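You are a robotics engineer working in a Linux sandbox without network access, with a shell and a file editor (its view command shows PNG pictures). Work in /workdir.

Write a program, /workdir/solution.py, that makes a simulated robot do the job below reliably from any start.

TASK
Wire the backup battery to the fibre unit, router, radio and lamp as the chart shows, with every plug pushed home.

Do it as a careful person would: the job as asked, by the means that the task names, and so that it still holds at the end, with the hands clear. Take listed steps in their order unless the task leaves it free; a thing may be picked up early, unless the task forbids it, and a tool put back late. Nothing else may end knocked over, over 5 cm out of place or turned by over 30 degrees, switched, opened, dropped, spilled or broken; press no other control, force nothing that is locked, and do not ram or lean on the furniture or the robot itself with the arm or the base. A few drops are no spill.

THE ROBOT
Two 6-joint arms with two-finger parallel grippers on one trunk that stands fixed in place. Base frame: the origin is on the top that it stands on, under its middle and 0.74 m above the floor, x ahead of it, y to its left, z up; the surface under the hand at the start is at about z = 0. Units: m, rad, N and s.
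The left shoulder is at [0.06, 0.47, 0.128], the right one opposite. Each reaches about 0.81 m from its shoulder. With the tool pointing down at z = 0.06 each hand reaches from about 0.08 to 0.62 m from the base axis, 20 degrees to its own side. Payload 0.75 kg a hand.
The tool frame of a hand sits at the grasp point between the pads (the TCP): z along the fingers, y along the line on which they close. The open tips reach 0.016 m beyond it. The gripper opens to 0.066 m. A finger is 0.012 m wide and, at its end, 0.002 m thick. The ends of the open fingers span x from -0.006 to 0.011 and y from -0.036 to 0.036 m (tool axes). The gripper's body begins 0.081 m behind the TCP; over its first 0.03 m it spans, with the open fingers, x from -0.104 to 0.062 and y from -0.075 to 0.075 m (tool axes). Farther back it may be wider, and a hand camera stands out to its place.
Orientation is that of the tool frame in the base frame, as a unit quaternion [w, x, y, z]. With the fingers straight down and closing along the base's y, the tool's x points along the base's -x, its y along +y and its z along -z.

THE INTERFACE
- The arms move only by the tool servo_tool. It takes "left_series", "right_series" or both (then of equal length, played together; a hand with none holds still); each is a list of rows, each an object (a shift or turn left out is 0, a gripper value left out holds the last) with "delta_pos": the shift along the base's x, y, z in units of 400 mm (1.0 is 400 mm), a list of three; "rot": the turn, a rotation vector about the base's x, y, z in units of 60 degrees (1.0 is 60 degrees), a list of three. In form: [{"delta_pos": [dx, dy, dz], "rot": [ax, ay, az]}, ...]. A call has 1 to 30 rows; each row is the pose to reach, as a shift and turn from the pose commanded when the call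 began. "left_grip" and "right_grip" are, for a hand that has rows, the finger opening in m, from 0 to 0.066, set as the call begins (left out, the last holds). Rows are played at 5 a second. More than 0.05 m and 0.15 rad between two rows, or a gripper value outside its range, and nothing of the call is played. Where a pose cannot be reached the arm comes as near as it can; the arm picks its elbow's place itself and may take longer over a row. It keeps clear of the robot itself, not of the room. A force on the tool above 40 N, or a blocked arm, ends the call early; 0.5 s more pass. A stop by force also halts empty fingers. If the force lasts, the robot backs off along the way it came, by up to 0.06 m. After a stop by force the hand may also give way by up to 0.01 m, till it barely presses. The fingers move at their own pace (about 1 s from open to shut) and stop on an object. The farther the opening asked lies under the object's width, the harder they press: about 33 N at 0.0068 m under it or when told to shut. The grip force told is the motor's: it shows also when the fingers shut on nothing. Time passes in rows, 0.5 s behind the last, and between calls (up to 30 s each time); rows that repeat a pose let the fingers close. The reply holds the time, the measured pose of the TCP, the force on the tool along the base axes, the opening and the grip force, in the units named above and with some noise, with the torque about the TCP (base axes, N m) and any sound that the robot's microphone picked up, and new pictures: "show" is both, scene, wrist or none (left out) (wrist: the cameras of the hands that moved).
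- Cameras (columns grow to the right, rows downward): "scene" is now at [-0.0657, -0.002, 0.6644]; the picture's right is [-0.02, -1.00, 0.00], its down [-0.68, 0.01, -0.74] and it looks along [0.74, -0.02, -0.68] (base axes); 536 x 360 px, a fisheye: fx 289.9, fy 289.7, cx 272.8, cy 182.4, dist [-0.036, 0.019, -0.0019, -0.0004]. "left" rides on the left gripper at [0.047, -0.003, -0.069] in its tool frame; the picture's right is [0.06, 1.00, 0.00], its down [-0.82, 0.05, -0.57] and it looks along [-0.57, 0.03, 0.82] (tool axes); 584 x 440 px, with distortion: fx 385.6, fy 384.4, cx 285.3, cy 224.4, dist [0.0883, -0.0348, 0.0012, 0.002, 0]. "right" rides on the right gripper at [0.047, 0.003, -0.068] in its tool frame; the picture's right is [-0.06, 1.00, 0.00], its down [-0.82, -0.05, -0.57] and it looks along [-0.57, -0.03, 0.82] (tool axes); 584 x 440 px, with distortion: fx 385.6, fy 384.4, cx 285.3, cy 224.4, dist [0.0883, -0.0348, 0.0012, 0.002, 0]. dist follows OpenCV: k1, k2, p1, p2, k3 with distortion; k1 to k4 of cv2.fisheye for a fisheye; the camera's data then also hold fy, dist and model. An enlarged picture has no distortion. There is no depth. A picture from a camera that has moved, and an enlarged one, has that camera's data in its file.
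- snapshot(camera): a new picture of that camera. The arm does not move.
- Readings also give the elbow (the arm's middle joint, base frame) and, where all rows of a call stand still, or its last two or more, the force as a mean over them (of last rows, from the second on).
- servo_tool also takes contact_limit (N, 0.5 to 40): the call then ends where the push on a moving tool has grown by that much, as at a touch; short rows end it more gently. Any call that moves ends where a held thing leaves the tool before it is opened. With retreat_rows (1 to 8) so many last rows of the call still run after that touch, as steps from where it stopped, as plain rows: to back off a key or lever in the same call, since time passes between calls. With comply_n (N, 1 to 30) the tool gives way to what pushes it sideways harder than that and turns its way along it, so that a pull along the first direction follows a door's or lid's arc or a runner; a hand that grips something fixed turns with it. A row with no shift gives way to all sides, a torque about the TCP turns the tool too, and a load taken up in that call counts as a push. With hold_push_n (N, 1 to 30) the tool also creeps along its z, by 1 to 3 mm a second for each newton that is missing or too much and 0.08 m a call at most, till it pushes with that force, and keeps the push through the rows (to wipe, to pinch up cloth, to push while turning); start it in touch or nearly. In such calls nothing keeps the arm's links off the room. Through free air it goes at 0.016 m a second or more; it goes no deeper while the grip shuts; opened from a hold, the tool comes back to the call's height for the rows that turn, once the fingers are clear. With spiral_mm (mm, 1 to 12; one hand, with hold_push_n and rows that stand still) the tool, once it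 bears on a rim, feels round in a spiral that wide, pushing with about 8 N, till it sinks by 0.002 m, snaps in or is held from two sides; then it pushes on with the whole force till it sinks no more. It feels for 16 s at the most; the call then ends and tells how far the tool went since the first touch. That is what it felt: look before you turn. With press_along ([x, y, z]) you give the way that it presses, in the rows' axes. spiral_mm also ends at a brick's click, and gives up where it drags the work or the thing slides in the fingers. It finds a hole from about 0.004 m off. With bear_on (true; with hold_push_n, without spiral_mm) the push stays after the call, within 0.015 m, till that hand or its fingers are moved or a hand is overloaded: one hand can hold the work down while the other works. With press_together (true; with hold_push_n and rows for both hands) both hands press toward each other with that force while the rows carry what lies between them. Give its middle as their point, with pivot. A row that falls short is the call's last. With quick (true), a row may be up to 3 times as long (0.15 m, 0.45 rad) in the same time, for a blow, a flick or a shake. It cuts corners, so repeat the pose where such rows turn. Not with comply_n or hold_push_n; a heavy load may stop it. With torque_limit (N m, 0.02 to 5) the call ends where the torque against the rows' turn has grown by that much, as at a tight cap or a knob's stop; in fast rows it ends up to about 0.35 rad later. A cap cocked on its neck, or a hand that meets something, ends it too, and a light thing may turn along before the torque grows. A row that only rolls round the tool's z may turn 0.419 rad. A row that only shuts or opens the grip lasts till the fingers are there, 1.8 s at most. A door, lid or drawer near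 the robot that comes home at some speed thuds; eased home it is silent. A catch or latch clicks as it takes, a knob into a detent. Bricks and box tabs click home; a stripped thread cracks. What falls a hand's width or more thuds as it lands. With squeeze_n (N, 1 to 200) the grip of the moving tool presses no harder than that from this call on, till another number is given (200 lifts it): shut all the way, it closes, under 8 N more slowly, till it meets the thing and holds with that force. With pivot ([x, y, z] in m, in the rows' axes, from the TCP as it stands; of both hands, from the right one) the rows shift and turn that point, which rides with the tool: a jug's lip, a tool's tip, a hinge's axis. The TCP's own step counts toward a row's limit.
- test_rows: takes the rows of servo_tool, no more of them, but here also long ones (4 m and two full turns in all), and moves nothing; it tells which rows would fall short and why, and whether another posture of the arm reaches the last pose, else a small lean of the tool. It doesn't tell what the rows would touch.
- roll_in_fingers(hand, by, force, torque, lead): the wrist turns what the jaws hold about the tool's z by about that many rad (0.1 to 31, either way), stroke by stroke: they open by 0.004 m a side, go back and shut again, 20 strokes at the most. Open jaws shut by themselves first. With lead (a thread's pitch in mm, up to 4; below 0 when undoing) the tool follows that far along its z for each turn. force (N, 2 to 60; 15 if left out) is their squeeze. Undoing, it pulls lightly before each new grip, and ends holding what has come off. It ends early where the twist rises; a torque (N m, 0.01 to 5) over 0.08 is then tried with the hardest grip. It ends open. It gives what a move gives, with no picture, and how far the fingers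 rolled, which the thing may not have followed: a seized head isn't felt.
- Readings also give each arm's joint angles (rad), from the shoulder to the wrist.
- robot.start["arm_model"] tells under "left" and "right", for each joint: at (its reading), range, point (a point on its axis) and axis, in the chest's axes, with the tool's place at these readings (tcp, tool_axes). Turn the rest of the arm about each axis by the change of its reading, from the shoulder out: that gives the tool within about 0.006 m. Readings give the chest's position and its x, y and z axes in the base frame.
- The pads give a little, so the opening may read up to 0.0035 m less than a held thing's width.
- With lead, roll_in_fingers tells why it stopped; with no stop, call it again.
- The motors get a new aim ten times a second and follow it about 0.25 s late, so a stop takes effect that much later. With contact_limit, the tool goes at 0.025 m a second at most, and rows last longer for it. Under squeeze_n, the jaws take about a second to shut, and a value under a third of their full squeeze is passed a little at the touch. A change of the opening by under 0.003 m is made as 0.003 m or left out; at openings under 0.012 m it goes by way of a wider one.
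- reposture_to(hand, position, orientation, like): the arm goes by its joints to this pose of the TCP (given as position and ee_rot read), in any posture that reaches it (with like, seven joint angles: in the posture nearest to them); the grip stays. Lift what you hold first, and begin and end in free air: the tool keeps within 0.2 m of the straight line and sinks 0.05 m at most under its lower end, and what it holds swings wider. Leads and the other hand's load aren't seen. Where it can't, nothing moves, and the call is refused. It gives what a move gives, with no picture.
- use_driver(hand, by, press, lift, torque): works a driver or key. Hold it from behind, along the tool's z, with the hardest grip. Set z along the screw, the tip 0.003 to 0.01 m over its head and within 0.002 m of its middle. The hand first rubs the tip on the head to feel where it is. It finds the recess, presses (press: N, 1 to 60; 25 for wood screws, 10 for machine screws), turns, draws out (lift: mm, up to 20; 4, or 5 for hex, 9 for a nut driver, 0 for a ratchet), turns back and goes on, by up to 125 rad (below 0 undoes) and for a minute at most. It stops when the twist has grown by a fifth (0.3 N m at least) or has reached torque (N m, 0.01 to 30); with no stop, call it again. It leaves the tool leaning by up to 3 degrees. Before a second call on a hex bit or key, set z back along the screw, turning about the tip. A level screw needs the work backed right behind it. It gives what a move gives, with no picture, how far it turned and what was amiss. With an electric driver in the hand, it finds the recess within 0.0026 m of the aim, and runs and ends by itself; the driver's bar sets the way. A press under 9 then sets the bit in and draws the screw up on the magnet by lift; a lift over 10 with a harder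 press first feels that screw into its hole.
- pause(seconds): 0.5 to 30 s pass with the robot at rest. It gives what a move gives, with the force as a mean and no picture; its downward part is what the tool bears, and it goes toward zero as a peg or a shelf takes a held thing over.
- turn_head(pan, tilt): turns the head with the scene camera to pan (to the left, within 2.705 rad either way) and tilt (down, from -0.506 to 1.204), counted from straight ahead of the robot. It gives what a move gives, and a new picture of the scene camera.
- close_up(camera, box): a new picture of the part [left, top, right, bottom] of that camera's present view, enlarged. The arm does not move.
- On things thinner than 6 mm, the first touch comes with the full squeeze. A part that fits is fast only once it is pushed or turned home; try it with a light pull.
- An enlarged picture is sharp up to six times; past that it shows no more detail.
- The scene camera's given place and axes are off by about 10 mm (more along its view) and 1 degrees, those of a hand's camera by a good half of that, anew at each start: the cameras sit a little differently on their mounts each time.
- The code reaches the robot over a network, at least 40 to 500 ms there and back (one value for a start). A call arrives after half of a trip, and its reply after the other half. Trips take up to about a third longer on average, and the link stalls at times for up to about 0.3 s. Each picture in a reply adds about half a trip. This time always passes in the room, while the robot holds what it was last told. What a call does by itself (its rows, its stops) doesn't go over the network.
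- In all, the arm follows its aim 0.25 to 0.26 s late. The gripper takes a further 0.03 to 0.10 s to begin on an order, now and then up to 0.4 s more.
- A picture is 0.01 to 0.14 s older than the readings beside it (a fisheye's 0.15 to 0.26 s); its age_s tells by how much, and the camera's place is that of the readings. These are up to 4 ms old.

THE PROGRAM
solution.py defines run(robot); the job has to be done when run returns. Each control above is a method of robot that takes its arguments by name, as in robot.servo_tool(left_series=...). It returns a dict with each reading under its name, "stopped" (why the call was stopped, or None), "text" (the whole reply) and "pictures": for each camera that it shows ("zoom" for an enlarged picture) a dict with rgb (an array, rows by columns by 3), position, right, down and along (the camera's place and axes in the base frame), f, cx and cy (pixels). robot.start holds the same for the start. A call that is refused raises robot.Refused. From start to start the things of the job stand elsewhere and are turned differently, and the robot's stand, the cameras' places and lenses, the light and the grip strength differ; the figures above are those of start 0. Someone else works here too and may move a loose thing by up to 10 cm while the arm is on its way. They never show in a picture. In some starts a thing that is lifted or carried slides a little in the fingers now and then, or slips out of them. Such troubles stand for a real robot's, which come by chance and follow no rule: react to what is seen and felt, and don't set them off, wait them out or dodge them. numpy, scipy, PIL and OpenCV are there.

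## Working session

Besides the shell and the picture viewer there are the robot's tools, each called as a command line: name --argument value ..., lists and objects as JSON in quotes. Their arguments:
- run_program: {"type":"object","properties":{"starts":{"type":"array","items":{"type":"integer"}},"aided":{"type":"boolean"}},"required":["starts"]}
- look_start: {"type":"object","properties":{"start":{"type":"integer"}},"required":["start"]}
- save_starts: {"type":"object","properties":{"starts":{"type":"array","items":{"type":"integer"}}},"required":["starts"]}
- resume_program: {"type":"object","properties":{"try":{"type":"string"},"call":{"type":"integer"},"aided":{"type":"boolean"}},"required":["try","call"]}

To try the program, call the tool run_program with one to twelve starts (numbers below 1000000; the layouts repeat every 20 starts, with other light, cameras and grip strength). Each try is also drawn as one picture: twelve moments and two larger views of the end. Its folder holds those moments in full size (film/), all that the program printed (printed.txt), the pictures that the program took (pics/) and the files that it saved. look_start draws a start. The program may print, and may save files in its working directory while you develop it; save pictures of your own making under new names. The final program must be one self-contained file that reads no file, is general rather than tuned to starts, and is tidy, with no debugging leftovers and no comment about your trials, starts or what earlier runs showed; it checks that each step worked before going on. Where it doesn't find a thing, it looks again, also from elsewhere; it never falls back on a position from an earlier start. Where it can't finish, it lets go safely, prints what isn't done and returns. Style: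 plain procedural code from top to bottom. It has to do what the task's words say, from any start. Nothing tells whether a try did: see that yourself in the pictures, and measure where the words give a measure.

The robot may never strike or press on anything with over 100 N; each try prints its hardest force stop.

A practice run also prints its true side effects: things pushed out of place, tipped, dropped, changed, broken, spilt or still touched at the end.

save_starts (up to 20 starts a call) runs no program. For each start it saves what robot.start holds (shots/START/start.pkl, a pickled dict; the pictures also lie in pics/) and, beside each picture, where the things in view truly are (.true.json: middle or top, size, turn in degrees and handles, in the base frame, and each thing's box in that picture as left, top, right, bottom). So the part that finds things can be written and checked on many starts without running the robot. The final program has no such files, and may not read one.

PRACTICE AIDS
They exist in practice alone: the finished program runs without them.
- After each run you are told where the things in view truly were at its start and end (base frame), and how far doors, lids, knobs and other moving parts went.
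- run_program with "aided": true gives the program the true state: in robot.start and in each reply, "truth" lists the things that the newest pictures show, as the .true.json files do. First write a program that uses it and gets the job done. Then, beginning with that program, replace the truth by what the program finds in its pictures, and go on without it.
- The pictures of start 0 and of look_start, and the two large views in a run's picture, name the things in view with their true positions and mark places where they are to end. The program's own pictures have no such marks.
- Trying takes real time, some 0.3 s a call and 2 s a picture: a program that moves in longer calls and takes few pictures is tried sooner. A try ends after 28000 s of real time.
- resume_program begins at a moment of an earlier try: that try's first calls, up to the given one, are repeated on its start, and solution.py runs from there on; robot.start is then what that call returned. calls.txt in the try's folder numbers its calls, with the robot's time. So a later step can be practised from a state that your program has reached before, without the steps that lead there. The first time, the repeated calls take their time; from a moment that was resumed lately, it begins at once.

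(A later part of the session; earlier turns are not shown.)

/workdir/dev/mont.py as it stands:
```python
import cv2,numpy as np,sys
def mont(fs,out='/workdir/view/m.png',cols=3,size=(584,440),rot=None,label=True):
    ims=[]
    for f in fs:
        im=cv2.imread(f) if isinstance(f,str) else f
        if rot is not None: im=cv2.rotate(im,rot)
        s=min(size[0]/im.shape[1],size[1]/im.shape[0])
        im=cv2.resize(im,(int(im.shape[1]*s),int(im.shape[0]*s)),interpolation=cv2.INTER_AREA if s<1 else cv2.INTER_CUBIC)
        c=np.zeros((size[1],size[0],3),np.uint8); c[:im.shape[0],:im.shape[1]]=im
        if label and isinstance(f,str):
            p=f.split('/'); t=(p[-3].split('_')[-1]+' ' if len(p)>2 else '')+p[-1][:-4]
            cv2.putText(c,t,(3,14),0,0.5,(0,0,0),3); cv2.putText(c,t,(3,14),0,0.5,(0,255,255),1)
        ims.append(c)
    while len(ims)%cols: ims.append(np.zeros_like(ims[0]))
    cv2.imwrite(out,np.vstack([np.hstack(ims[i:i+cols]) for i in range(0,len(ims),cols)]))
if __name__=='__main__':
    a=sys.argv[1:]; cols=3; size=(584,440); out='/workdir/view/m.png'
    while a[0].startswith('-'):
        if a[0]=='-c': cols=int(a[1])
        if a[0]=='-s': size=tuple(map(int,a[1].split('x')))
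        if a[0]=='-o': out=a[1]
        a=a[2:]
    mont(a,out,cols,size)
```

```bash
cd /workdir; cat src/p7_pick.py
```

```text
# ---------------------------------------------------------------- picking plugs up and laying them down
# A grip is a hand with a facing (180 when the plug points away from the camera, else 0), a pitch and a roll.

PAD_MIDDLE = 0.004
PUSH_GRIP = -0.005
LOOK_HEIGHTS = (0.06, 0.025)
CARRY_HEIGHTS = (0.085, 0.12, 0.16, 0.2)


def bearing_of(axes):
    return np.degrees(np.arctan2(axes[1, 0], axes[0, 0]))


def lying(kind, place, bearing):
    return SimpleNamespace(kind=kind, place=np.r_[place[:2], KINDS[kind].body[1] / 2], axes=turn(Z * np.radians(bearing)))


def grip_pose(plug, grip, shift=PUSH_GRIP):
    """The tool pose that holds a plug this far ahead of its middle, the fingertips just off the table."""
    pitch = np.radians(grip.pitch)
    slope = np.clip(np.arcsin(plug.axes[2, 0]), -0.15, 0.15)
    axes = turn(Z * np.radians(bearing_of(plug.axes))) @ turn(-Y * slope) @ hand_axes(grip.facing, grip.pitch, grip.roll)
    depth = 0.016 - (KINDS[plug.kind].body[1] / 2 - 0.0004 - 0.005 * abs(np.sin(pitch))) / np.cos(pitch)
    return plug.place + plug.axes[:, 0] * shift - axes @ [PAD_MIDDLE, 0, depth], axes


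def can_take(job, plug, grip, slack):
    place, axes = grip_pose(plug, grip)
    return feasible(job, grip.hand, place, axes, slack) and reachable(grip.hand, place - axes[:, 2] * 0.045, axes, slack - 0.005)


def turns_short_way(hand, first, second):
    """Whether the wrist gets from one pose to the other without winding the lead round the long way."""
    midway = forward(hand, (inverse(hand, *first) + inverse(hand, *second)) / 2)[1]
    return midway[:2, 1] @ unit(first[1][:2, 1] + second[1][:2, 1] + 1e-9) > 0.5


def upright_grip(job, plug, hand, facing, slack, pitches=range(-40, 31, 10)):
    """The least leaning grip with this hand and facing that reaches the plug, or None."""
    for pitch, roll in sorted(((pitch, roll) for pitch in pitches for roll in range(-30, 31, 10)),
                              key=lambda lean: np.hypot(lean[0] - 3, 1.6 * lean[1])):
        grip = SimpleNamespace(hand=hand, facing=facing, pitch=pitch, roll=roll)
        if can_take(job, plug, grip, slack):
            return grip
    return None


def push_pose(socket, grip, gap, shift=PUSH_GRIP):
    """The tool pose that holds a plug with this grip, its tip at a gap from the socket."""
    place, axes = plug_before(socket, gap)
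    return grip_pose(SimpleNamespace(kind=socket.kind, place=place, axes=axes),
                     SimpleNamespace(**{**vars(grip), 'roll': grip.lean}), shift)


def stances(job, socket):
    """The hands, pitches and sideways leans with which a plug can be pushed into a socket, the best first."""
    for lean in (0, 10, -10, 20, -20) if socket.kind == 'round' else (0,):
        grips = [SimpleNamespace(hand=hand, facing=180, pitch=pitch, roll=0, lean=lean)
                 for pitch in (18, 14, 22, 11, 26, 8, 30, 5, 34, 2, -2) for hand in HANDS]
        grips = [grip for grip in grips if feasible(job, grip.hand, *push_pose(socket, grip, -KINDS[socket.kind].length))
                 and reachable(grip.hand, *push_pose(socket, grip, 0.008), 0.003)]
        if grips:
            return grips
    return []


def pushing_grip(job, plug, socket, slack):
    """A grip that takes the plug where it lies and can push it into the socket, or None."""
    for roll in (0, 10, -10, 20, -20) if plug.kind == 'round' else (0, 8, -8):
        for stance in socket.stances:
            grip = SimpleNamespace(**{**vars(stance), 'roll': roll})
            if can_take(job, plug, grip, slack) and turns_short_way(grip.hand, grip_pose(plug, grip), push_pose(socket, grip, 0)):
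                return grip
    return None


def plan_shift(job, plug, wanted, turn_by, socket=None):
    """Choose a grip, and a free place near the wanted one to lay the plug down, turned; from there it is to reach a socket."""
    table = look_down(job, *looks_from(wanted[1])[0])
    others = (table.colours >= 0) & (table.colours != COLOURS.index(plug.colour))
    room = cv2.distanceTransform((~others).astype(np.uint8), cv2.DIST_L2, 3) / 1000
    bearing = bearing_of(plug.axes) + turn_by
    spots = []
    for cell, free in zip(table.cells[::15, ::15].reshape(-1, 3), room[::15, ::15].ravel()):
        ahead, across, _ = (cell - job.board.place) @ job.board.axes
        if 0.06 < ahead < 0.25 and abs(across) < 0.52:
            spots.append((np.linalg.norm(cell[:2] - wanted[:2]) + 8 * max(0.0, 0.035 - free), cell))
    spots = [cell for _, cell in sorted(spots, key=lambda spot: spot[0])]
    if socket:
        shoulder = SHOULDER * [1, SIDE[socket.stances[0].hand], 1]
        spots = ([cell for cell in spots if pushing_grip(job, lying(plug.kind, cell, bearing), socket, 0.012)]
                 + sorted(spots, key=lambda cell: np.linalg.norm(cell - shoulder)))
    grips = [upright_grip(job, plug, hand, facing, slack) for slack in (0.012, 0.0) for hand in HANDS for facing in (0, 180)]
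    grips = sorted(filter(None, grips), key=lambda grip: np.hypot(grip.pitch, 1.6 * grip.roll) + grip.facing / 100)
    for cell in spots:
        # The lead springs back, so the plug is turned a little too far.
        laid = lying(plug.kind, cell, bearing + np.clip(turn_by / 4, -22, 22))
        for grip in grips:
            put = upright_grip(job, laid, grip.hand, grip.facing, 0.0, range(max(grip.pitch - 20, -40), min(grip.pitch + 21, 31), 10))
            if put and turns_short_way(grip.hand, grip_pose(plug, grip), grip_pose(laid, put)):
                return grip, laid, put
    raise Setback('the %s plug lies out of reach' % plug.colour)


def cluttered(table, plug, shift):
    """How much of the other leads lies where the fingers would come down."""
    along, across, _ = np.moveaxis((table.cells - plug.place) @ turn(Z * np.radians(bearing_of(plug.axes))), -1, 0)
    beside = np.abs(across) - KINDS[plug.kind].body[0] / 2
    other = (table.colours >= 0) & (table.colours != COLOURS.index(plug.colour))
    return np.sum(other & (np.abs(along - shift) < 0.007) & (beside > 0.0005) & (beside < 0.009))


def rolled_like(axes, model):
    across = unit(np.cross(np.cross(axes[:, 0], model[:, 1]), axes[:, 0]))
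    return np.c_[axes[:, 0], across, np.cross(axes[:, 0], across)]


def in_tool(view, plug):
    """A plug's pose, and its tip, in the frame of the tool that carries the camera."""
    place, axes = (plug.place - view.tool[0]) @ view.tool[1], view.tool[1].T @ plug.axes
    tip = place + axes[:, 0] * (BODY / 2 + KINDS[plug.kind].length)
    return SimpleNamespace(**{**vars(plug), 'place': place, 'axes': axes, 'tip': tip})


def held_now(job, hand, plug):
    """Look at the plug between the fingers; gives its pose in the tool's frame."""
    view = close_up(job, hand, placed(plug.place + box(*[(-0.017, 0.017)] * 2, [0.0]), *tool_pose(job, hand)))
    half = KINDS[plug.kind].body[0] / 2
    pads = [placed(box((-0.004, 0.010), (side * (half - 0.002), side * (half + 0.003)), (0.0105, 0.011)), *view.tool)
            for side in (1, -1)]
    place, axes = placed(plug.place, *view.tool), view.tool[1] @ plug.axes
    spread = [0.003, 0.002, 0.003, 0.2 if plug.kind == 'round' else 0.03, 0.15, 0.05]
    fit = max((fit_plug(view, plug.colour, plug.kind, place, axes @ turn(X * roll), spread, pads, (8, 6, 4, 3))
               for roll in ((0.0, 0.2) if plug.kind == 'round' else (0.0,))), key=lambda candidate: candidate.share)
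    for pitch in (0.0, 0.2, -0.2) if fit.share < 0.8 else ():
        tilted = axes @ turn(Y * pitch)
        _, slid = slide_shape(view, [(plug_body(plug.kind), MIX[plug.colour])], place, tilted, 0.007, 40, (-0.002, 0.002), pads)
        fit = max(fit, fit_plug(view, plug.colour, plug.kind, slid, tilted, spread, pads, (16, 12, 8, 5, 3)),
                  key=lambda candidate: candidate.share)
    if plug.kind == 'round':
        fit.axes = rolled_like(fit.axes, axes)
    fit = in_tool(view, fit)
    trace('held', fit.share, fit.place * 1000, fit.tip * 1000, np.degrees(turn_vector(fit.axes @ np.diag([-1, 1, -1.]))), opening(job, hand))
    if fit.share < 0.55 or abs(fit.place[1]) > 0.003:
        raise Setback('the %s plug is not between the fingers' % plug.colour)
    return fit


def pick_up(job, plug, grip, shifts):
    """Take a plug off the table, where its sides are free; gives its pose in the tool's frame."""
    hand, width = grip.hand, KINDS[plug.kind].body[0]
    place, axes = grip_pose(plug, grip)
    travel(job, hand, place - axes[:, 2] * LOOK_HEIGHTS[0], axes, grip=0.05)
    table = table_map(job, hand, snapshot(job, hand), plug.place, (0.06, 0.06))
    guesses = [guess for guess in plug_guesses(table, plug.colour) if guess.axes[:, 0] @ plug.axes[:, 0] > 0.8]
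    seen = guesses and recognise_plug(job, hand, guesses[0], plug.colour, [plug.kind])
    if not seen:
        raise Setback('the %s plug is no longer where it was' % plug.colour)
    shift = min(shifts, key=lambda shift: cluttered(table, seen, shift) // 6)
    crowded = cluttered(table, seen, shift) >= 12
    trace('pick', plug.colour, plug.kind, vars(grip), seen.place, bearing_of(seen.axes), shift, cluttered(table, seen, shift))
    place, axes = grip_pose(seen, grip, shift)
    if not feasible(job, hand, place, axes, -0.002):
        raise Setback('the %s plug lies otherwise than it seemed to' % plug.colour)
    nudge(job, hand, place - axes[:, 2] * LOOK_HEIGHTS[1], axes)
    seen = recognise_plug(job, hand, seen, plug.colour, [plug.kind]) or seen
    place, axes = grip_pose(seen, grip, shift)
    set_grip(job, hand, width + 0.011)
    nudge(job, hand, place - axes[:, 2] * 0.013, axes)
    move(job, hand, (place + Z * (0.003 if crowded else 0.0), axes), pace=0.004)
    trace(' down', (tool_pose(job, hand)[0] - place) @ axes * 1000, place[2])
    job.holding = 'loose'
    set_grip(job, hand, 0.0)
    if abs(opening(job, hand) - width + 0.001) > 0.003:
        raise Setback('the fingers missed the %s plug (%.4f)' % (plug.colour, opening(job, hand)))
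    lifted = place + Z * 0.035 + X * max(0.0, job.board.place[0] + 0.06 - place[0]), axes
    move(job, hand, (place + Z * 0.015, axes), lifted, pace=0.008)
    seen.place, seen.axes = (seen.place - place) @ axes * [1, 0, 1], hand_axes(grip.facing, grip.pitch).T
    return held_now(job, hand, seen)


def let_go(job, hand, width=0.032):
    """Open the fingers and draw them straight back."""
    set_grip(job, hand, width)
    job.holding = None
    place, axes = tool_pose(job, hand)
    move(job, hand, (place - axes[:, 2] * 0.03, axes), pace=0.008)


def shift_plug(job, plug, wanted, turn_by, socket=None):
    grip, laid, put = plan_shift(job, plug, wanted, turn_by, socket)
    trace('shift', plug.place, bearing_of(plug.axes), 'to', laid.place, bearing_of(laid.axes), vars(put))
    pick_up(job, plug, grip, (0.0, -0.004, 0.004, -0.008, 0.008))
    place, axes = grip_pose(laid, put, 0.0)
    travel(job, grip.hand, place + Z * 0.02, axes, heights=CARRY_HEIGHTS, pace=0.02)
    move(job, grip.hand, (place + Z * 0.002, axes), pace=0.006)
    let_go(job, grip.hand)
    return laid.place[1]
```

```bash
cd /workdir; cat src/p8_push.py src/p9_main.py
```

```text
# ---------------------------------------------------------------- pushing a plug into its socket

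# How far a socket may be from where it is thought to be: seen whole, and seen half hidden by the plug.
CLEAR_SPREAD = [0.003] * 3 + [0.03] * 3
HIDDEN_SPREAD = [0.00001, 0.002, 0.002] + [0.0002] * 3
HOME_GAP = 0.0006


def sight(job, hand, plug, socket, reach, spread):
    """Look at the socket past a plug, given in the tool's frame; gives the socket as seen, and how the plug stands to it."""
    view = close_up(job, hand, placed(box([0.0], *[(-0.011 - reach, 0.011 + reach)] * 2), socket.place, socket.axes))
    if view is None:
        raise Setback('the socket of the %s is out of view' % socket.name)
    pose = placed(plug.place, *view.tool), view.tool[1] @ plug.axes
    covers = ([placed(corners, *view.tool) for corners in fingers(opening(job, hand))]
              + [placed(corners, *pose) for corners in (plug_body(plug.kind), plug_tip(plug.kind))])
    parts, inwards, ray = socket_parts(socket.kind), socket.axes[:, 0], unit(socket.place - view.place)
    if spread is CLEAR_SPREAD:
        fit = fit_socket(view, socket, reach, covers)
    else:
        _, place = slide_shape(view, parts, socket.place, socket.axes, reach, 40, covers=covers)
        place = place - ray * ((place - socket.place) @ inwards) / (ray @ inwards)
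        fit = fit_shape(view, parts, place, socket.axes, spread, 10, covers)
    seen = SimpleNamespace(**{**vars(socket), **vars(fit)})
    seen.ray = ray @ seen.axes
    seen.miss = (placed([BODY / 2 + KINDS[plug.kind].length, 0, 0], *pose) - seen.place) @ seen.axes
    # Once the tip is in the hole, the upper rim of the body tells how far it has yet to go.
    half = KINDS[plug.kind].body[1] / 2
    rim = (placed([BODY / 2, 0, half], *pose) - seen.place) @ seen.axes
    seen.gap = (rim[2] - half) * seen.ray[0] / seen.ray[2] - rim[0]
    trace(' sight', seen.share, 'miss', seen.miss * 1000, 'gap', seen.gap * 1000, np.degrees(turn_vector(seen.axes.T @ pose[1])), 'at', seen.place * 1000, np.degrees(turn_vector(seen.axes @ INWARDS)), 'F', job.reading[hand + '_contact_force'])
    if seen.share < 0.35:
        raise Setback('the socket of the %s is not in sight' % socket.name)
    return seen


def press(job, hand, tip, axes, way, force):
    """Aim the joints so that the tip, where it is, pushes along a way, with the tool in these axes."""
    joints = inverse(hand, placed(tip, *tool_pose(job, hand)) - axes @ tip, axes)
    torques = forward(hand, joints)[2].T @ np.r_[force * way, np.cross(axes @ tip, force * way)]
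    aim = joints + SAG + job.trim[hand] + FRICTION * job.way[hand] + torques / STIFFNESS
    play(job, hand, list(np.linspace(job.aim[hand], aim, 5)[1:]) + [aim])


def enter(job, hand, held, seen):
    """Bring the tip up to the hole in shorter and shorter steps, looking after each, and into it; gives the tool's axes."""
    for gap in (0.009, 0.005, 0.003, 0.0022, 0.0018, 0.0015):
        nudge(job, hand, *tool_for(*plug_before(seen, gap), held), pace=0.003, gain=0.9)
        seen = sight(job, hand, held, seen, 0.004, HIDDEN_SPREAD)
        if gap < 0.004 and np.abs(seen.miss[1:]).max() < (0.0009 if held.kind == 'round' else 0.0006):
            break
    place, axes = tool_for(*plug_before(seen, -0.005), held)
    move(job, hand, (place, axes), pace=0.002)
    return seen, axes


def insert(job, grip, held, socket):
    """Put the held plug into its socket and push it harder and harder, till it is home or slides in the fingers."""
    hand, length = grip.hand, KINDS[held.kind].length
    held.axes = held.axes @ turn(X * np.radians(grip.lean))
    travel(job, hand, *tool_for(*plug_before(socket, 0.024), held), heights=CARRY_HEIGHTS, pace=0.02)
    held = held_now(job, hand, held)
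    seen = sight(job, hand, held, socket, 0.012, CLEAR_SPREAD)
    for attempt in range(6):
        nudge(job, hand, *tool_for(*plug_before(seen, 0.015), held), pace=0.003, gain=0.9)
        held = held_now(job, hand, held)
        if not feasible(job, hand, *tool_for(*plug_before(seen, -length), held), -0.003) or held.tip[0] > -length - 0.006:
            raise Setback('the %s plug has slid too far in the fingers' % held.colour)
        seen = sight(job, hand, held, seen, 0.005, HIDDEN_SPREAD if attempt else CLEAR_SPREAD)
        seen, axes = enter(job, hand, held, seen)
        first, was_home = held, False
        for force in (0, 6, 9, 12, 15, 18, 21):
            if force:
                press(job, hand, held.tip, axes, seen.axes[:, 0], force)
            held = held_now(job, hand, held)
            now = sight(job, hand, held, seen, 0.003, HIDDEN_SPREAD)
            inside = now.miss[0] > 0.0012 and now.gap < length - 0.002
            trace('push', force, 'gap', now.gap * 1000, inside, 'slid', (held.place - first.place) * 1000)
            if inside:
                job.holding, socket.filled, socket.grip = 'plugged', True, grip
            off_hole = abs(now.miss[1]) > 0.0012 or abs(now.miss[2]) > 0.0015 or force >= 9
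            slid = (held.place - first.place) @ held.axes[:, 0] < -0.003
            if slid or (not inside and off_hole) or (now.gap < HOME_GAP and (was_home or force >= 12)):
                break
            was_home = now.gap < HOME_GAP
        if inside:
            socket.place, socket.axes = now.place, now.axes
            press(job, hand, held.tip, axes, seen.axes[:, 0], 1.0)
            return let_go(job, hand)
        job.holding, socket.filled = 'loose', False
        # The tip stands on the plate, which shows how far off the plate truly is.
        seen.place = now.place + seen.axes @ now.ray * np.clip(0.7 * now.miss[0], -0.001, 0.001) / now.ray[0]
        move(job, hand, tool_for(*plug_before(seen, 0.012), held), pace=0.004)
    raise Setback('the %s plug does not find the hole of the %s' % (held.colour, socket.name))


def inspect(job, socket):
    """Look at a socket with the empty hand; gives it as seen, with the plug that sits in it, or None."""
    hand, kind, colour = socket.grip.hand, socket.kind, socket.colour
    place, axes = push_pose(socket, socket.grip, -KINDS[kind].length)
    travel(job, hand, place - axes[:, 2] * 0.03, axes, grip=0.04, heights=CARRY_HEIGHTS)
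    home, axes = plug_before(socket, 0.002 - KINDS[kind].length)
    view = close_up(job, hand, placed(box(*[(-0.026, 0.026)] * 2, [0.0]), home, axes))
    covers = [placed(corners, *view.tool) for corners in fingers(opening(job, hand))]
    _, place = slide_shape(view, [(plug_body(kind), MIX[colour])], home, axes, 0.009, 40, np.linspace(-0.006, 0.006, 5), covers)
    plug = fit_plug(view, colour, kind, place, axes, [0.004] * 3 + [0.2 if kind == 'round' else 0.05, 0.05, 0.05], covers)
    offset = (plug.place - home) @ axes
    trace('inspect', socket.name, plug.share, offset * 1000, np.degrees(turn_vector(axes.T @ plug.axes)))
    if plug.share < 0.55 or np.abs(offset[1:]).max() > 0.007 or not has_colour(view, plug):
        return None
    plug.axes = rolled_like(plug.axes, axes)
    seen = sight(job, hand, in_tool(view, plug), socket, 0.005, HIDDEN_SPREAD)
    seen.plug = plug
    return seen


def push_from_behind(job, socket, plug):
    """Shut the fingers on the collar of a plug that is not yet home, and push on the back of its body."""
    hand, way = socket.grip.hand, plug.axes[:, 0]
    place, axes = grip_pose(plug, SimpleNamespace(**{**vars(socket.grip), 'roll': socket.grip.lean}), -BODY / 2 - 0.009)
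    set_grip(job, hand, 0.026)
    for height in (0.025, 0.012, 0.0):
        nudge(job, hand, place - axes[:, 2] * height, axes, pace=0.005)
    job.holding = 'plugged'
    set_grip(job, hand, 0.0)
    trace('behind', opening(job, hand), (tool_pose(job, hand)[0] - place) @ axes * 1000)
    tip = (plug.place + way * BODY / 2 - place) @ axes
    for force in (6, 10, 14, 18, 21, 1):
        press(job, hand, tip, axes, way, force)
        trace(' behind', force, (tool_pose(job, hand)[0] - place) @ plug.axes * 1000, job.reading[hand + '_contact_force'])
    let_go(job, hand)


# ---------------------------------------------------------------- reading the chart

# The chart's colours, as parts of its paper's white. Each row has a port, a lead's stripe and a device's label.
STRIPES = {'yellow': (0.97, 0.83, 0.2), 'blue': (0.22, 0.38, 0.8), 'white': (1.02, 1.02, 1.05), 'orange': (1.0, 0.52, 0.2)}
LABELS = {'fibre unit': (1.02, 1.02, 1.05), 'router': (0.18, 0.18, 0.2), 'radio': (0.85, 0.24, 0.22), 'lamp': (0.22, 0.55, 0.38)}
PORT_COLUMN = (0.47, 0.5, 0.55)


def best_order(rows):
    """For each cell, the best sum that gives each row one name of its own, and the number of that order."""
    sums = np.array([sum(rows[name][row] for row, name in enumerate(order)) for order in permutations(rows)])
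    return sums.max(0), sums.argmax(0)


def match_chart(job, view):
    """Lay four rows over the chart, at all places and slants; gives the best match and its rows."""
    best = (0.0, None)
    for slant in np.linspace(-0.12, 0.12, 7):
        across, height = np.meshgrid(np.arange(-0.2, 0.22, 0.004), np.arange(0.44, 0.08, -0.001))
        height = height + slant * across
        points = np.stack([-0.19 - 0.36 * (height - 0.26), across, height], -1)
        rgb = sample(view.smooth, project(view, placed(points, job.board.place, job.board.axes)))
        rgb = rgb / np.percentile(rgb[110:250, 35:70], 70, axis=(0, 1))

        def rows(colour, size, aside, pitch):
            likeness = cv2.blur(np.exp(-((rgb - colour) ** 2).sum(-1) / 0.08), size)
            return [np.roll(likeness, (-row * pitch, -aside), (0, 1))[30:170, 25:80] for row in range(4)]

        for pitch in range(39, 49):
            leads, lead_order = best_order({name: rows(colour, (20, 3), 0, pitch) for name, colour in STRIPES.items()})
            devices, device_order = best_order({name: rows(colour, (6, 24), 25, pitch) for name, colour in LABELS.items()})
            total = (leads + devices + sum(rows(PORT_COLUMN, (5, 40), -24, pitch))) / 12
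            cell = np.unravel_index(total.argmax(), total.shape)
            if total[cell] > best[0]:
                best = (total[cell], list(zip(PORTS, list(permutations(STRIPES))[lead_order[cell]],
                                              list(permutations(LABELS))[device_order[cell]])))
    return best


def read_chart(job):
    """Gives the chart's rows: port, colour of the lead and device."""
    middle = placed([-0.19, 0.01, 0.26], job.board.place, job.board.axes)
    for hand, across in (('left', 0.30), ('right', 0.30), ('left', 0.24), ('right', 0.24)):
        travel(job, hand, *aim_camera(job, hand, np.array([0.49, across * SIDE[hand], 0.25]), middle, 40 * SIDE[hand]),
               grip=0.066, heights=(0.2,))
        score, rows = match_chart(job, snapshot(job, hand))
        trace('chart', score, rows)
        if score > 0.55:
            return rows
    raise Setback('the chart cannot be read')


# ---------------------------------------------------------------- the job

def recover(job):
    """After a setback, lay down or leave what the hand holds, and draw the hand back."""
    hand = job.busy
    for _ in range(3) if hand else ():
        try:
            place, axes = tool_pose(job, hand)
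            if job.holding == 'loose' and opening(job, hand) > 0.002:
                clear = place + X * max(0.0, job.board.place[0] + 0.1 - place[0])
                move(job, hand, (clear, axes), (np.r_[clear[:2], min(place[2], 0.022)], axes), pace=0.008)
            elif job.holding == 'plugged':
                move(job, hand, (place, axes))
            return let_go(job, hand, max(0.032, opening(job, hand)))
        except (Setback, job.robot.Refused):
            job.holding = None


def attempt(job, step, *arguments, tries):
    """Try a step till it says that it is done; gives whether it is."""
    for _ in range(tries):
        try:
            if step(job, *arguments):
                return True
        except (Setback, job.robot.Refused) as setback:
            print('Setback:', setback)
            trace('SETBACK', setback)
            recover(job)
    return False


def draw_aside(job, device, ahead):
    """Draw a lead by its device end to that side of the table, which brings its other end before the battery."""
    side = np.sign(device.across)
    wanted = placed([ahead, 0.5 * side, 0], job.board.place, job.board.axes)
    plug = find_plug(job, device.colour, device.kind, device.kinds, job.board.place[1] + 0.28 * side, 0.32)
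    if abs(plug.place[1] - wanted[1]) > 0.05:
        device.lies = shift_plug(job, plug, wanted, 0.0)
    return True


def connect(job, socket):
    """Take the next step towards a plug that is home in this socket; gives whether it is seen to be."""
    trace('== connect', socket.name, job.reading['time_s'])
    if socket.filled:
        seen = inspect(job, socket)
        if seen and seen.gap < HOME_GAP:
            return True
        if seen:
            return push_from_behind(job, socket, seen.plug)
        socket.filled = False
    plug = find_plug(job, socket.colour, socket.kind, socket.kinds, socket.lies, 1.2)
    grip = pushing_grip(job, plug, socket, 0.008)
    if grip:
        socket.lies = socket.place[1]
        insert(job, grip, pick_up(job, plug, grip, (PUSH_GRIP,)), socket)
    else:
        socket.lies = shift_plug(job, plug, socket.place + 0.12 * X, wrap(180 - bearing_of(plug.axes)), socket)
    return False


def survey(job):
    """Learn the cameras, find the sockets and give each its lead from the chart."""
    calibrate_cameras(job)
    find_board(job)
    find_sockets(job)
    for port, colour, device in read_chart(job):
        ends = job.sockets[port], job.sockets[device]
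        for socket in ends:
            socket.colour, socket.kinds = colour, sorted({end.kind for end in ends})
            socket.lies, socket.stances = socket.place[1], stances(job, socket)
            trace(socket.name, colour, [(grip.hand, grip.pitch, grip.lean) for grip in socket.stances])
    return True


def run(robot):
    job = new_job(robot)
    for hand in HANDS:
        take_command(job, hand, *park_pose(hand))
    undone = list(SOCKETS)
    if attempt(job, survey, tries=2):
        for name, ahead in (('lamp', 0.2), ('radio', 0.11), ('fibre unit', 0.2), ('router', 0.11)):
            attempt(job, draw_aside, job.sockets[name], ahead, tries=3)
        order = [job.sockets[name] for name in ('USB B', 'USB A', '9 V', '12 V', 'router', 'fibre unit', 'radio', 'lamp')]
        for _ in range(4):
            job.disturbed = False
            undone = [socket.name for socket in order if not attempt(job, connect, socket, tries=9)]
            break
    for hand in HANDS:
        attempt(job, park, hand, tries=1)
    print('Not done: the plugs of ' + ', '.join(undone) if undone else 'All eight plugs are home.')
```

```bash
cd /workdir; cat dev/trace.py dev/e12.py dev/e10.py dev/pv.py dev/off.py
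```

```text
import pickle as _pickle, copy as _copy
class _Proxy:
    def __init__(self,robot,first=0):
        self._r=robot; self.start=robot.start; self.Refused=robot.Refused; self.n=first; self.t=robot.start.get('time_s',0); self.job=None; self.log=[]
    def __getattr__(self,k):
        f=getattr(self._r,k)
        def call(**kw):
            self.n+=1; r=f(**kw); self.t=r.get('time_s',self.t)
            return r
        return call
_P=[None]
def _fmt(a):
    if isinstance(a,(float,np.floating)): return '%.4g'%a if abs(a)>=0.1 else '%.3f'%a
    if isinstance(a,(np.ndarray,list,tuple)): return '['+' '.join(_fmt(b) for b in a)+']'
    return str(a)
def trace(*a):
    p=_P[0]
    with open('trace.txt','a') as f: f.write('%d %.0f '%(p.n,p.t)+' '.join(_fmt(b) for b in a)+'\n')
def trace_state(job,**kw):
    d={k:v for k,v in vars(job).items() if k not in('robot','reading','lens')}; d['reading']={k:v for k,v in job.reading.items() if k!='pictures'}
    d['lens']={h:SimpleNamespace(**{**vars(v),'rgb':np.zeros((440,584,0)),'smooth':None}) for h,v in job.lens.items()}
    _pickle.dump((d,kw),open('job_%d.pkl'%_P[0].n,'wb'))
def trace_servo(job,hand):
    r=job.reading
    with open('servo.txt','a') as f: f.write(' '.join('%.5f'%v for v in np.r_[_P[0].n,SIDE[hand],bool(r['stopped']),job.aim[hand],joints_now(job,hand),r[hand+'_contact_force'],r[hand+'_moment'],job.way[hand],job.trim[hand]])+'\n')
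_new_job=new_job
def new_job(robot):
    _P[0]=_Proxy(robot); return _new_job(_P[0])
def load(robot,run,n):
    import glob
    d,kw=_pickle.load(open(glob.glob('/workdir/runs/%s*/job_%d.pkl'%(run,n))[0],'rb')); _P[0]=_Proxy(robot,n)
    return SimpleNamespace(**d,robot=_P[0]),SimpleNamespace(**kw)
def press2(job,hand,held,seen,depth,axial,side,rows=5):
    place,axes=tool_for(*plug_before(seen,-depth),held)
    joints=inverse(hand,place,axes); J=forward(hand,joints)[2]
    force=seen.axes@np.r_[axial,side]; way=seen.axes@(np.r_[0,side] if np.any(side) else X)
    job.way[hand]=np.sign(np.linalg.solve(J,np.r_[way,0,0,0]))
    aim=joints+SAG+job.trim[hand]+FRICTION*job.way[hand]+J.T@np.r_[force,np.cross(axes@held.tip,force)]/STIFFNESS
    play(job,hand,list(np.linspace(job.aim[hand],aim,rows)[1:])+[aim])
    trace('press',axial,side,'d',(aim-joints_now(job,hand)-SAG)*1000,'M',job.reading[hand+'_moment'])
def run(robot):
    job,k=load(robot,'026',214); hand='left'; job.reading=job.robot.pause(seconds=0.5); held,seen=k.held,k.seen
    job.trim[hand]=np.array([0.7,-4.3,-6.5,2.3,-1.2,-1])/1000*0+job.trim[hand]
    trace('trim',job.trim[hand]*1000)
    now=sight(job,hand,held,seen,0.003,HIDDEN_SPREAD); first=held
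    for lateral in (0.01,1.5,3,5):
        press2(job,hand,held,now,now.miss[0]+0.0005,5,-lateral*unit(now.miss[1:]))
        held=held_now(job,hand,held); now=sight(job,hand,held,now,0.003,HIDDEN_SPREAD)
        if now.gap<0.0063: break
    trace_state(job,held=held,seen=now)
    for F in (5,8,11,14,17,20,23):
        press2(job,hand,held,now,0.009-now.gap+0.001,F,np.zeros(2))
        held=held_now(job,hand,held); now=sight(job,hand,held,now,0.003,HIDDEN_SPREAD)
        trace_state(job,held=held,seen=now)
        if now.gap<0.0006 or (held.place-first.place)@held.axes[:,0]<-0.003: break
def old_job(robot,n):
    d=_pickle.load(open('/workdir/runs/023_start0/job.pkl','rb'))
    _P[0]=_Proxy(robot,n); job=SimpleNamespace(**d); job.robot=_P[0]
    for s in job.sockets.values(): s.filled=False
    job.reading=job.robot.pause(seconds=0.5); job.holding='loose'
    return job
def step(job,hand,held,seen,gap,spread=None,reach=0.004,gain=0.6,pace=0.001):
    target=tool_for(*plug_before(seen,gap),held); q0=joints_now(job,hand)
    nudge(job,hand,*target,pace=pace,gain=gain)
    q=joints_now(job,hand); want=inverse(hand,*target)
    tip=(placed(held.tip,*tool_pose(job,hand))-seen.place)@seen.axes
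    trace('step',gap*1000,'tip',tip*1000,'want dq',(want-q0)*1000,'short',(want-q)*1000,'d',(job.aim[hand]-q)*1000)
    return sight(job,hand,held,seen,reach,spread or HIDDEN_SPREAD)
def run(robot):
    trace_keys=list(robot.start)
    job=old_job(robot,151); hand='left'; job.busy=hand; socket=job.sockets['USB B']
    trace(trace_keys)
    place,axes=tool_pose(job,hand)
    job.trim[hand]=np.zeros(6)
    take_command(job,hand,place+[0.02,0,0.008],axes)
    held=SimpleNamespace(colour='orange',kind='flat',place=np.array([-2.457,0.15,13.8])/1000,axes=turn(np.radians([-1.32,15.45,-0.97]))@np.diag([-1,1,-1.]))
    held=held_now(job,hand,held)
    for rep,pace in enumerate((0.002,0.0005,0.001)):
        for gap in (0.02,0.028,0.036): move(job,hand,tool_for(*plug_before(socket,gap),held),pace=0.002)
        seen=step(job,hand,held,socket,0.028,CLEAR_SPREAD,0.012,pace=0.002)
        socket=seen=step(job,hand,held,seen,0.022,CLEAR_SPREAD,0.005,pace=0.002)
        for gap in (0.017,0.013,0.010,0.007,0.004,0.001):
            seen=step(job,hand,held,seen,gap,pace=pace)
    trace_state(job,held=held,seen=seen)
    place,axes=tool_for(*plug_before(seen,-0.003),held)
    move(job,hand,(place,axes),pace=0.001)
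    held=held_now(job,hand,held); now=sight(job,hand,held,seen,0.003,HIDDEN_SPREAD)
    trace_state(job,held=held,seen=seen,axes=axes)
# pv.py RUN [-c n] [-s WxH] t0:t1 ... | t ...   -> montage of the program's pictures by robot time
import sys,glob,os,cv2,numpy as np
sys.path.insert(0,'/workdir/dev')
from mont import mont
def listing(run):
    d=glob.glob('/workdir/runs/%s*'%run)[0]
    fs=sorted([f for f in glob.glob(d+'/pics/*.png') if not os.path.basename(f).startswith('000_')],key=lambda f:int(os.path.basename(f).split('_')[0]))
    calls=[l.split() for l in open(d+'/calls.txt') if l.split()[-1] in('snapshot','close_up')]
    return [(float(c[1]),int(c[0]),f) for c,f in zip(calls[-len(fs):],fs)]
if __name__=='__main__':
    a=sys.argv[1:]; L=listing(a[0]); a=a[1:]; cols=4; size=(438,330)
    while a[0].startswith('-'):
        if a[0]=='-c': cols=int(a[1])
        if a[0]=='-s': size=tuple(map(int,a[1].split('x')))
        a=a[2:]
    sel=[]
    for x in a:
        if ':' in x:
            p=[float(v) for v in x.split(':')]; sel+=[l for l in L if p[0]<=l[0]<=p[1]][::int(p[2]) if len(p)>2 else 1]
        else: sel.append(min(L,key=lambda l:abs(l[0]-float(x))))
    ims=[]
    for t,c,f in sel:
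        im=cv2.resize(cv2.imread(f),size,interpolation=cv2.INTER_AREA); s='%.1f c%d %s'%(t,c,os.path.basename(f)[:-4])
        cv2.putText(im,s,(3,14),0,0.5,(0,0,0),3); cv2.putText(im,s,(3,14),0,0.5,(0,255,255),1); ims.append(im)
    if os.path.exists('/workdir/view/m.png'): os.remove('/workdir/view/m.png')
    mont(ims,cols=cols,size=size)
import glob,json,pickle,sys,numpy as np,cv2
exec(''.join(open(f).read() for f in sorted(glob.glob('/workdir/src/p*.py'))))
np.set_printoptions(precision=3,suppress=True,linewidth=200)
sys.path.insert(0,'/workdir/dev')
from mont import mont
def pic(f):
    d=json.load(open(f[:-4]+'.json')); d['rgb']=cv2.imread(f)[:,:,::-1].copy(); return d
def offjob(s):
    class R: start=pickle.load(open(f'/workdir/shots/{s%20}/start.pkl','rb'))
    return new_job(R)
def pics(run):
    hand=None
    for f in sorted(glob.glob(f'/workdir/runs/{run}/pics/*.png')):
        k=f.split('_')[-1][:-4]
        if k in('left','right'): hand=k
        if k!='scene' and '000_' not in f: yield f,hand,k
def show(ims,cols,size=(584,440)): mont([i[:,:,::-1].copy() for i in ims],cols=cols,size=size)
def draw(im,view,parts,place,axes,col=(0,255,0),covers=(),k=1):
    pts=outline(view,parts,place,axes,4.0,covers)[0]
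    for u in project(view,pts): cv2.circle(im,tuple((np.round(((u+0.5)*k-0.5)*16)).astype(int)),12,col,-1,cv2.LINE_AA,4)
    return im
ERR={(0,'left'):(-1,-2.1,-6.5),(0,'right'):(4.7,2.8,-6.7),(1,'left'):(-6.9,-2.5,6),(2,'left'):(2.4,-1.8,-6.7),(2,'right'):(-0.6,0.6,-2.3),(3,'left'):(4,-2.9,-8.6),(3,'right'):(11.2,3,-14.2),(4,'left'):(5.1,-.9,-5.8),(5,'left'):(-9.8,3,6.1),(6,'left'):(-.8,7.2,-.4),(6,'right'):(-.8,.4,-.4),(7,'left'):(-7.4,2.3,5.6),(7,'right'):(-3.1,-6.9,-2.2),(8,'left'):(-2.2,1.1,-4.2),(9,'left'):(2.4,-.3,-7.1),(9,'right'):(-4.8,4.1,5.9)}
def caljob(s):
    job=offjob(s)
    for h in HANDS: job.mount[h].error=np.array(ERR.get((s,h),(0,0,0)))/1000
    job.board=SimpleNamespace(place=np.array([0.3,0,0]),axes=np.eye(3))
    return job
PAL=np.array([[0,0,255],[255,255,0],[255,100,0],[255,255,255],[0,0,0]],np.uint8)
def trace(*a): print(*a)
def trace_state(*a,**k): pass
def trace_servo(*a,**k): pass
from pv import listing
def at(run,t): return pic(min(listing(run),key=lambda l:abs(l[0]-t))[2])

_camera_of=camera_of; _tool_pose=tool_pose
def camera_of(job,hand,picture):
    global tool_pose
    l,_,r=np.linalg.svd(np.c_[picture['right'], picture['down'], picture['along']]); ta=l@r@job.mount[hand].axes.T
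    tool_pose=lambda j,h:(np.array(picture['position'])-ta@job.mount[hand].place,ta)
    v=_camera_of(job,hand,picture); tool_pose=_tool_pose
    return v
```

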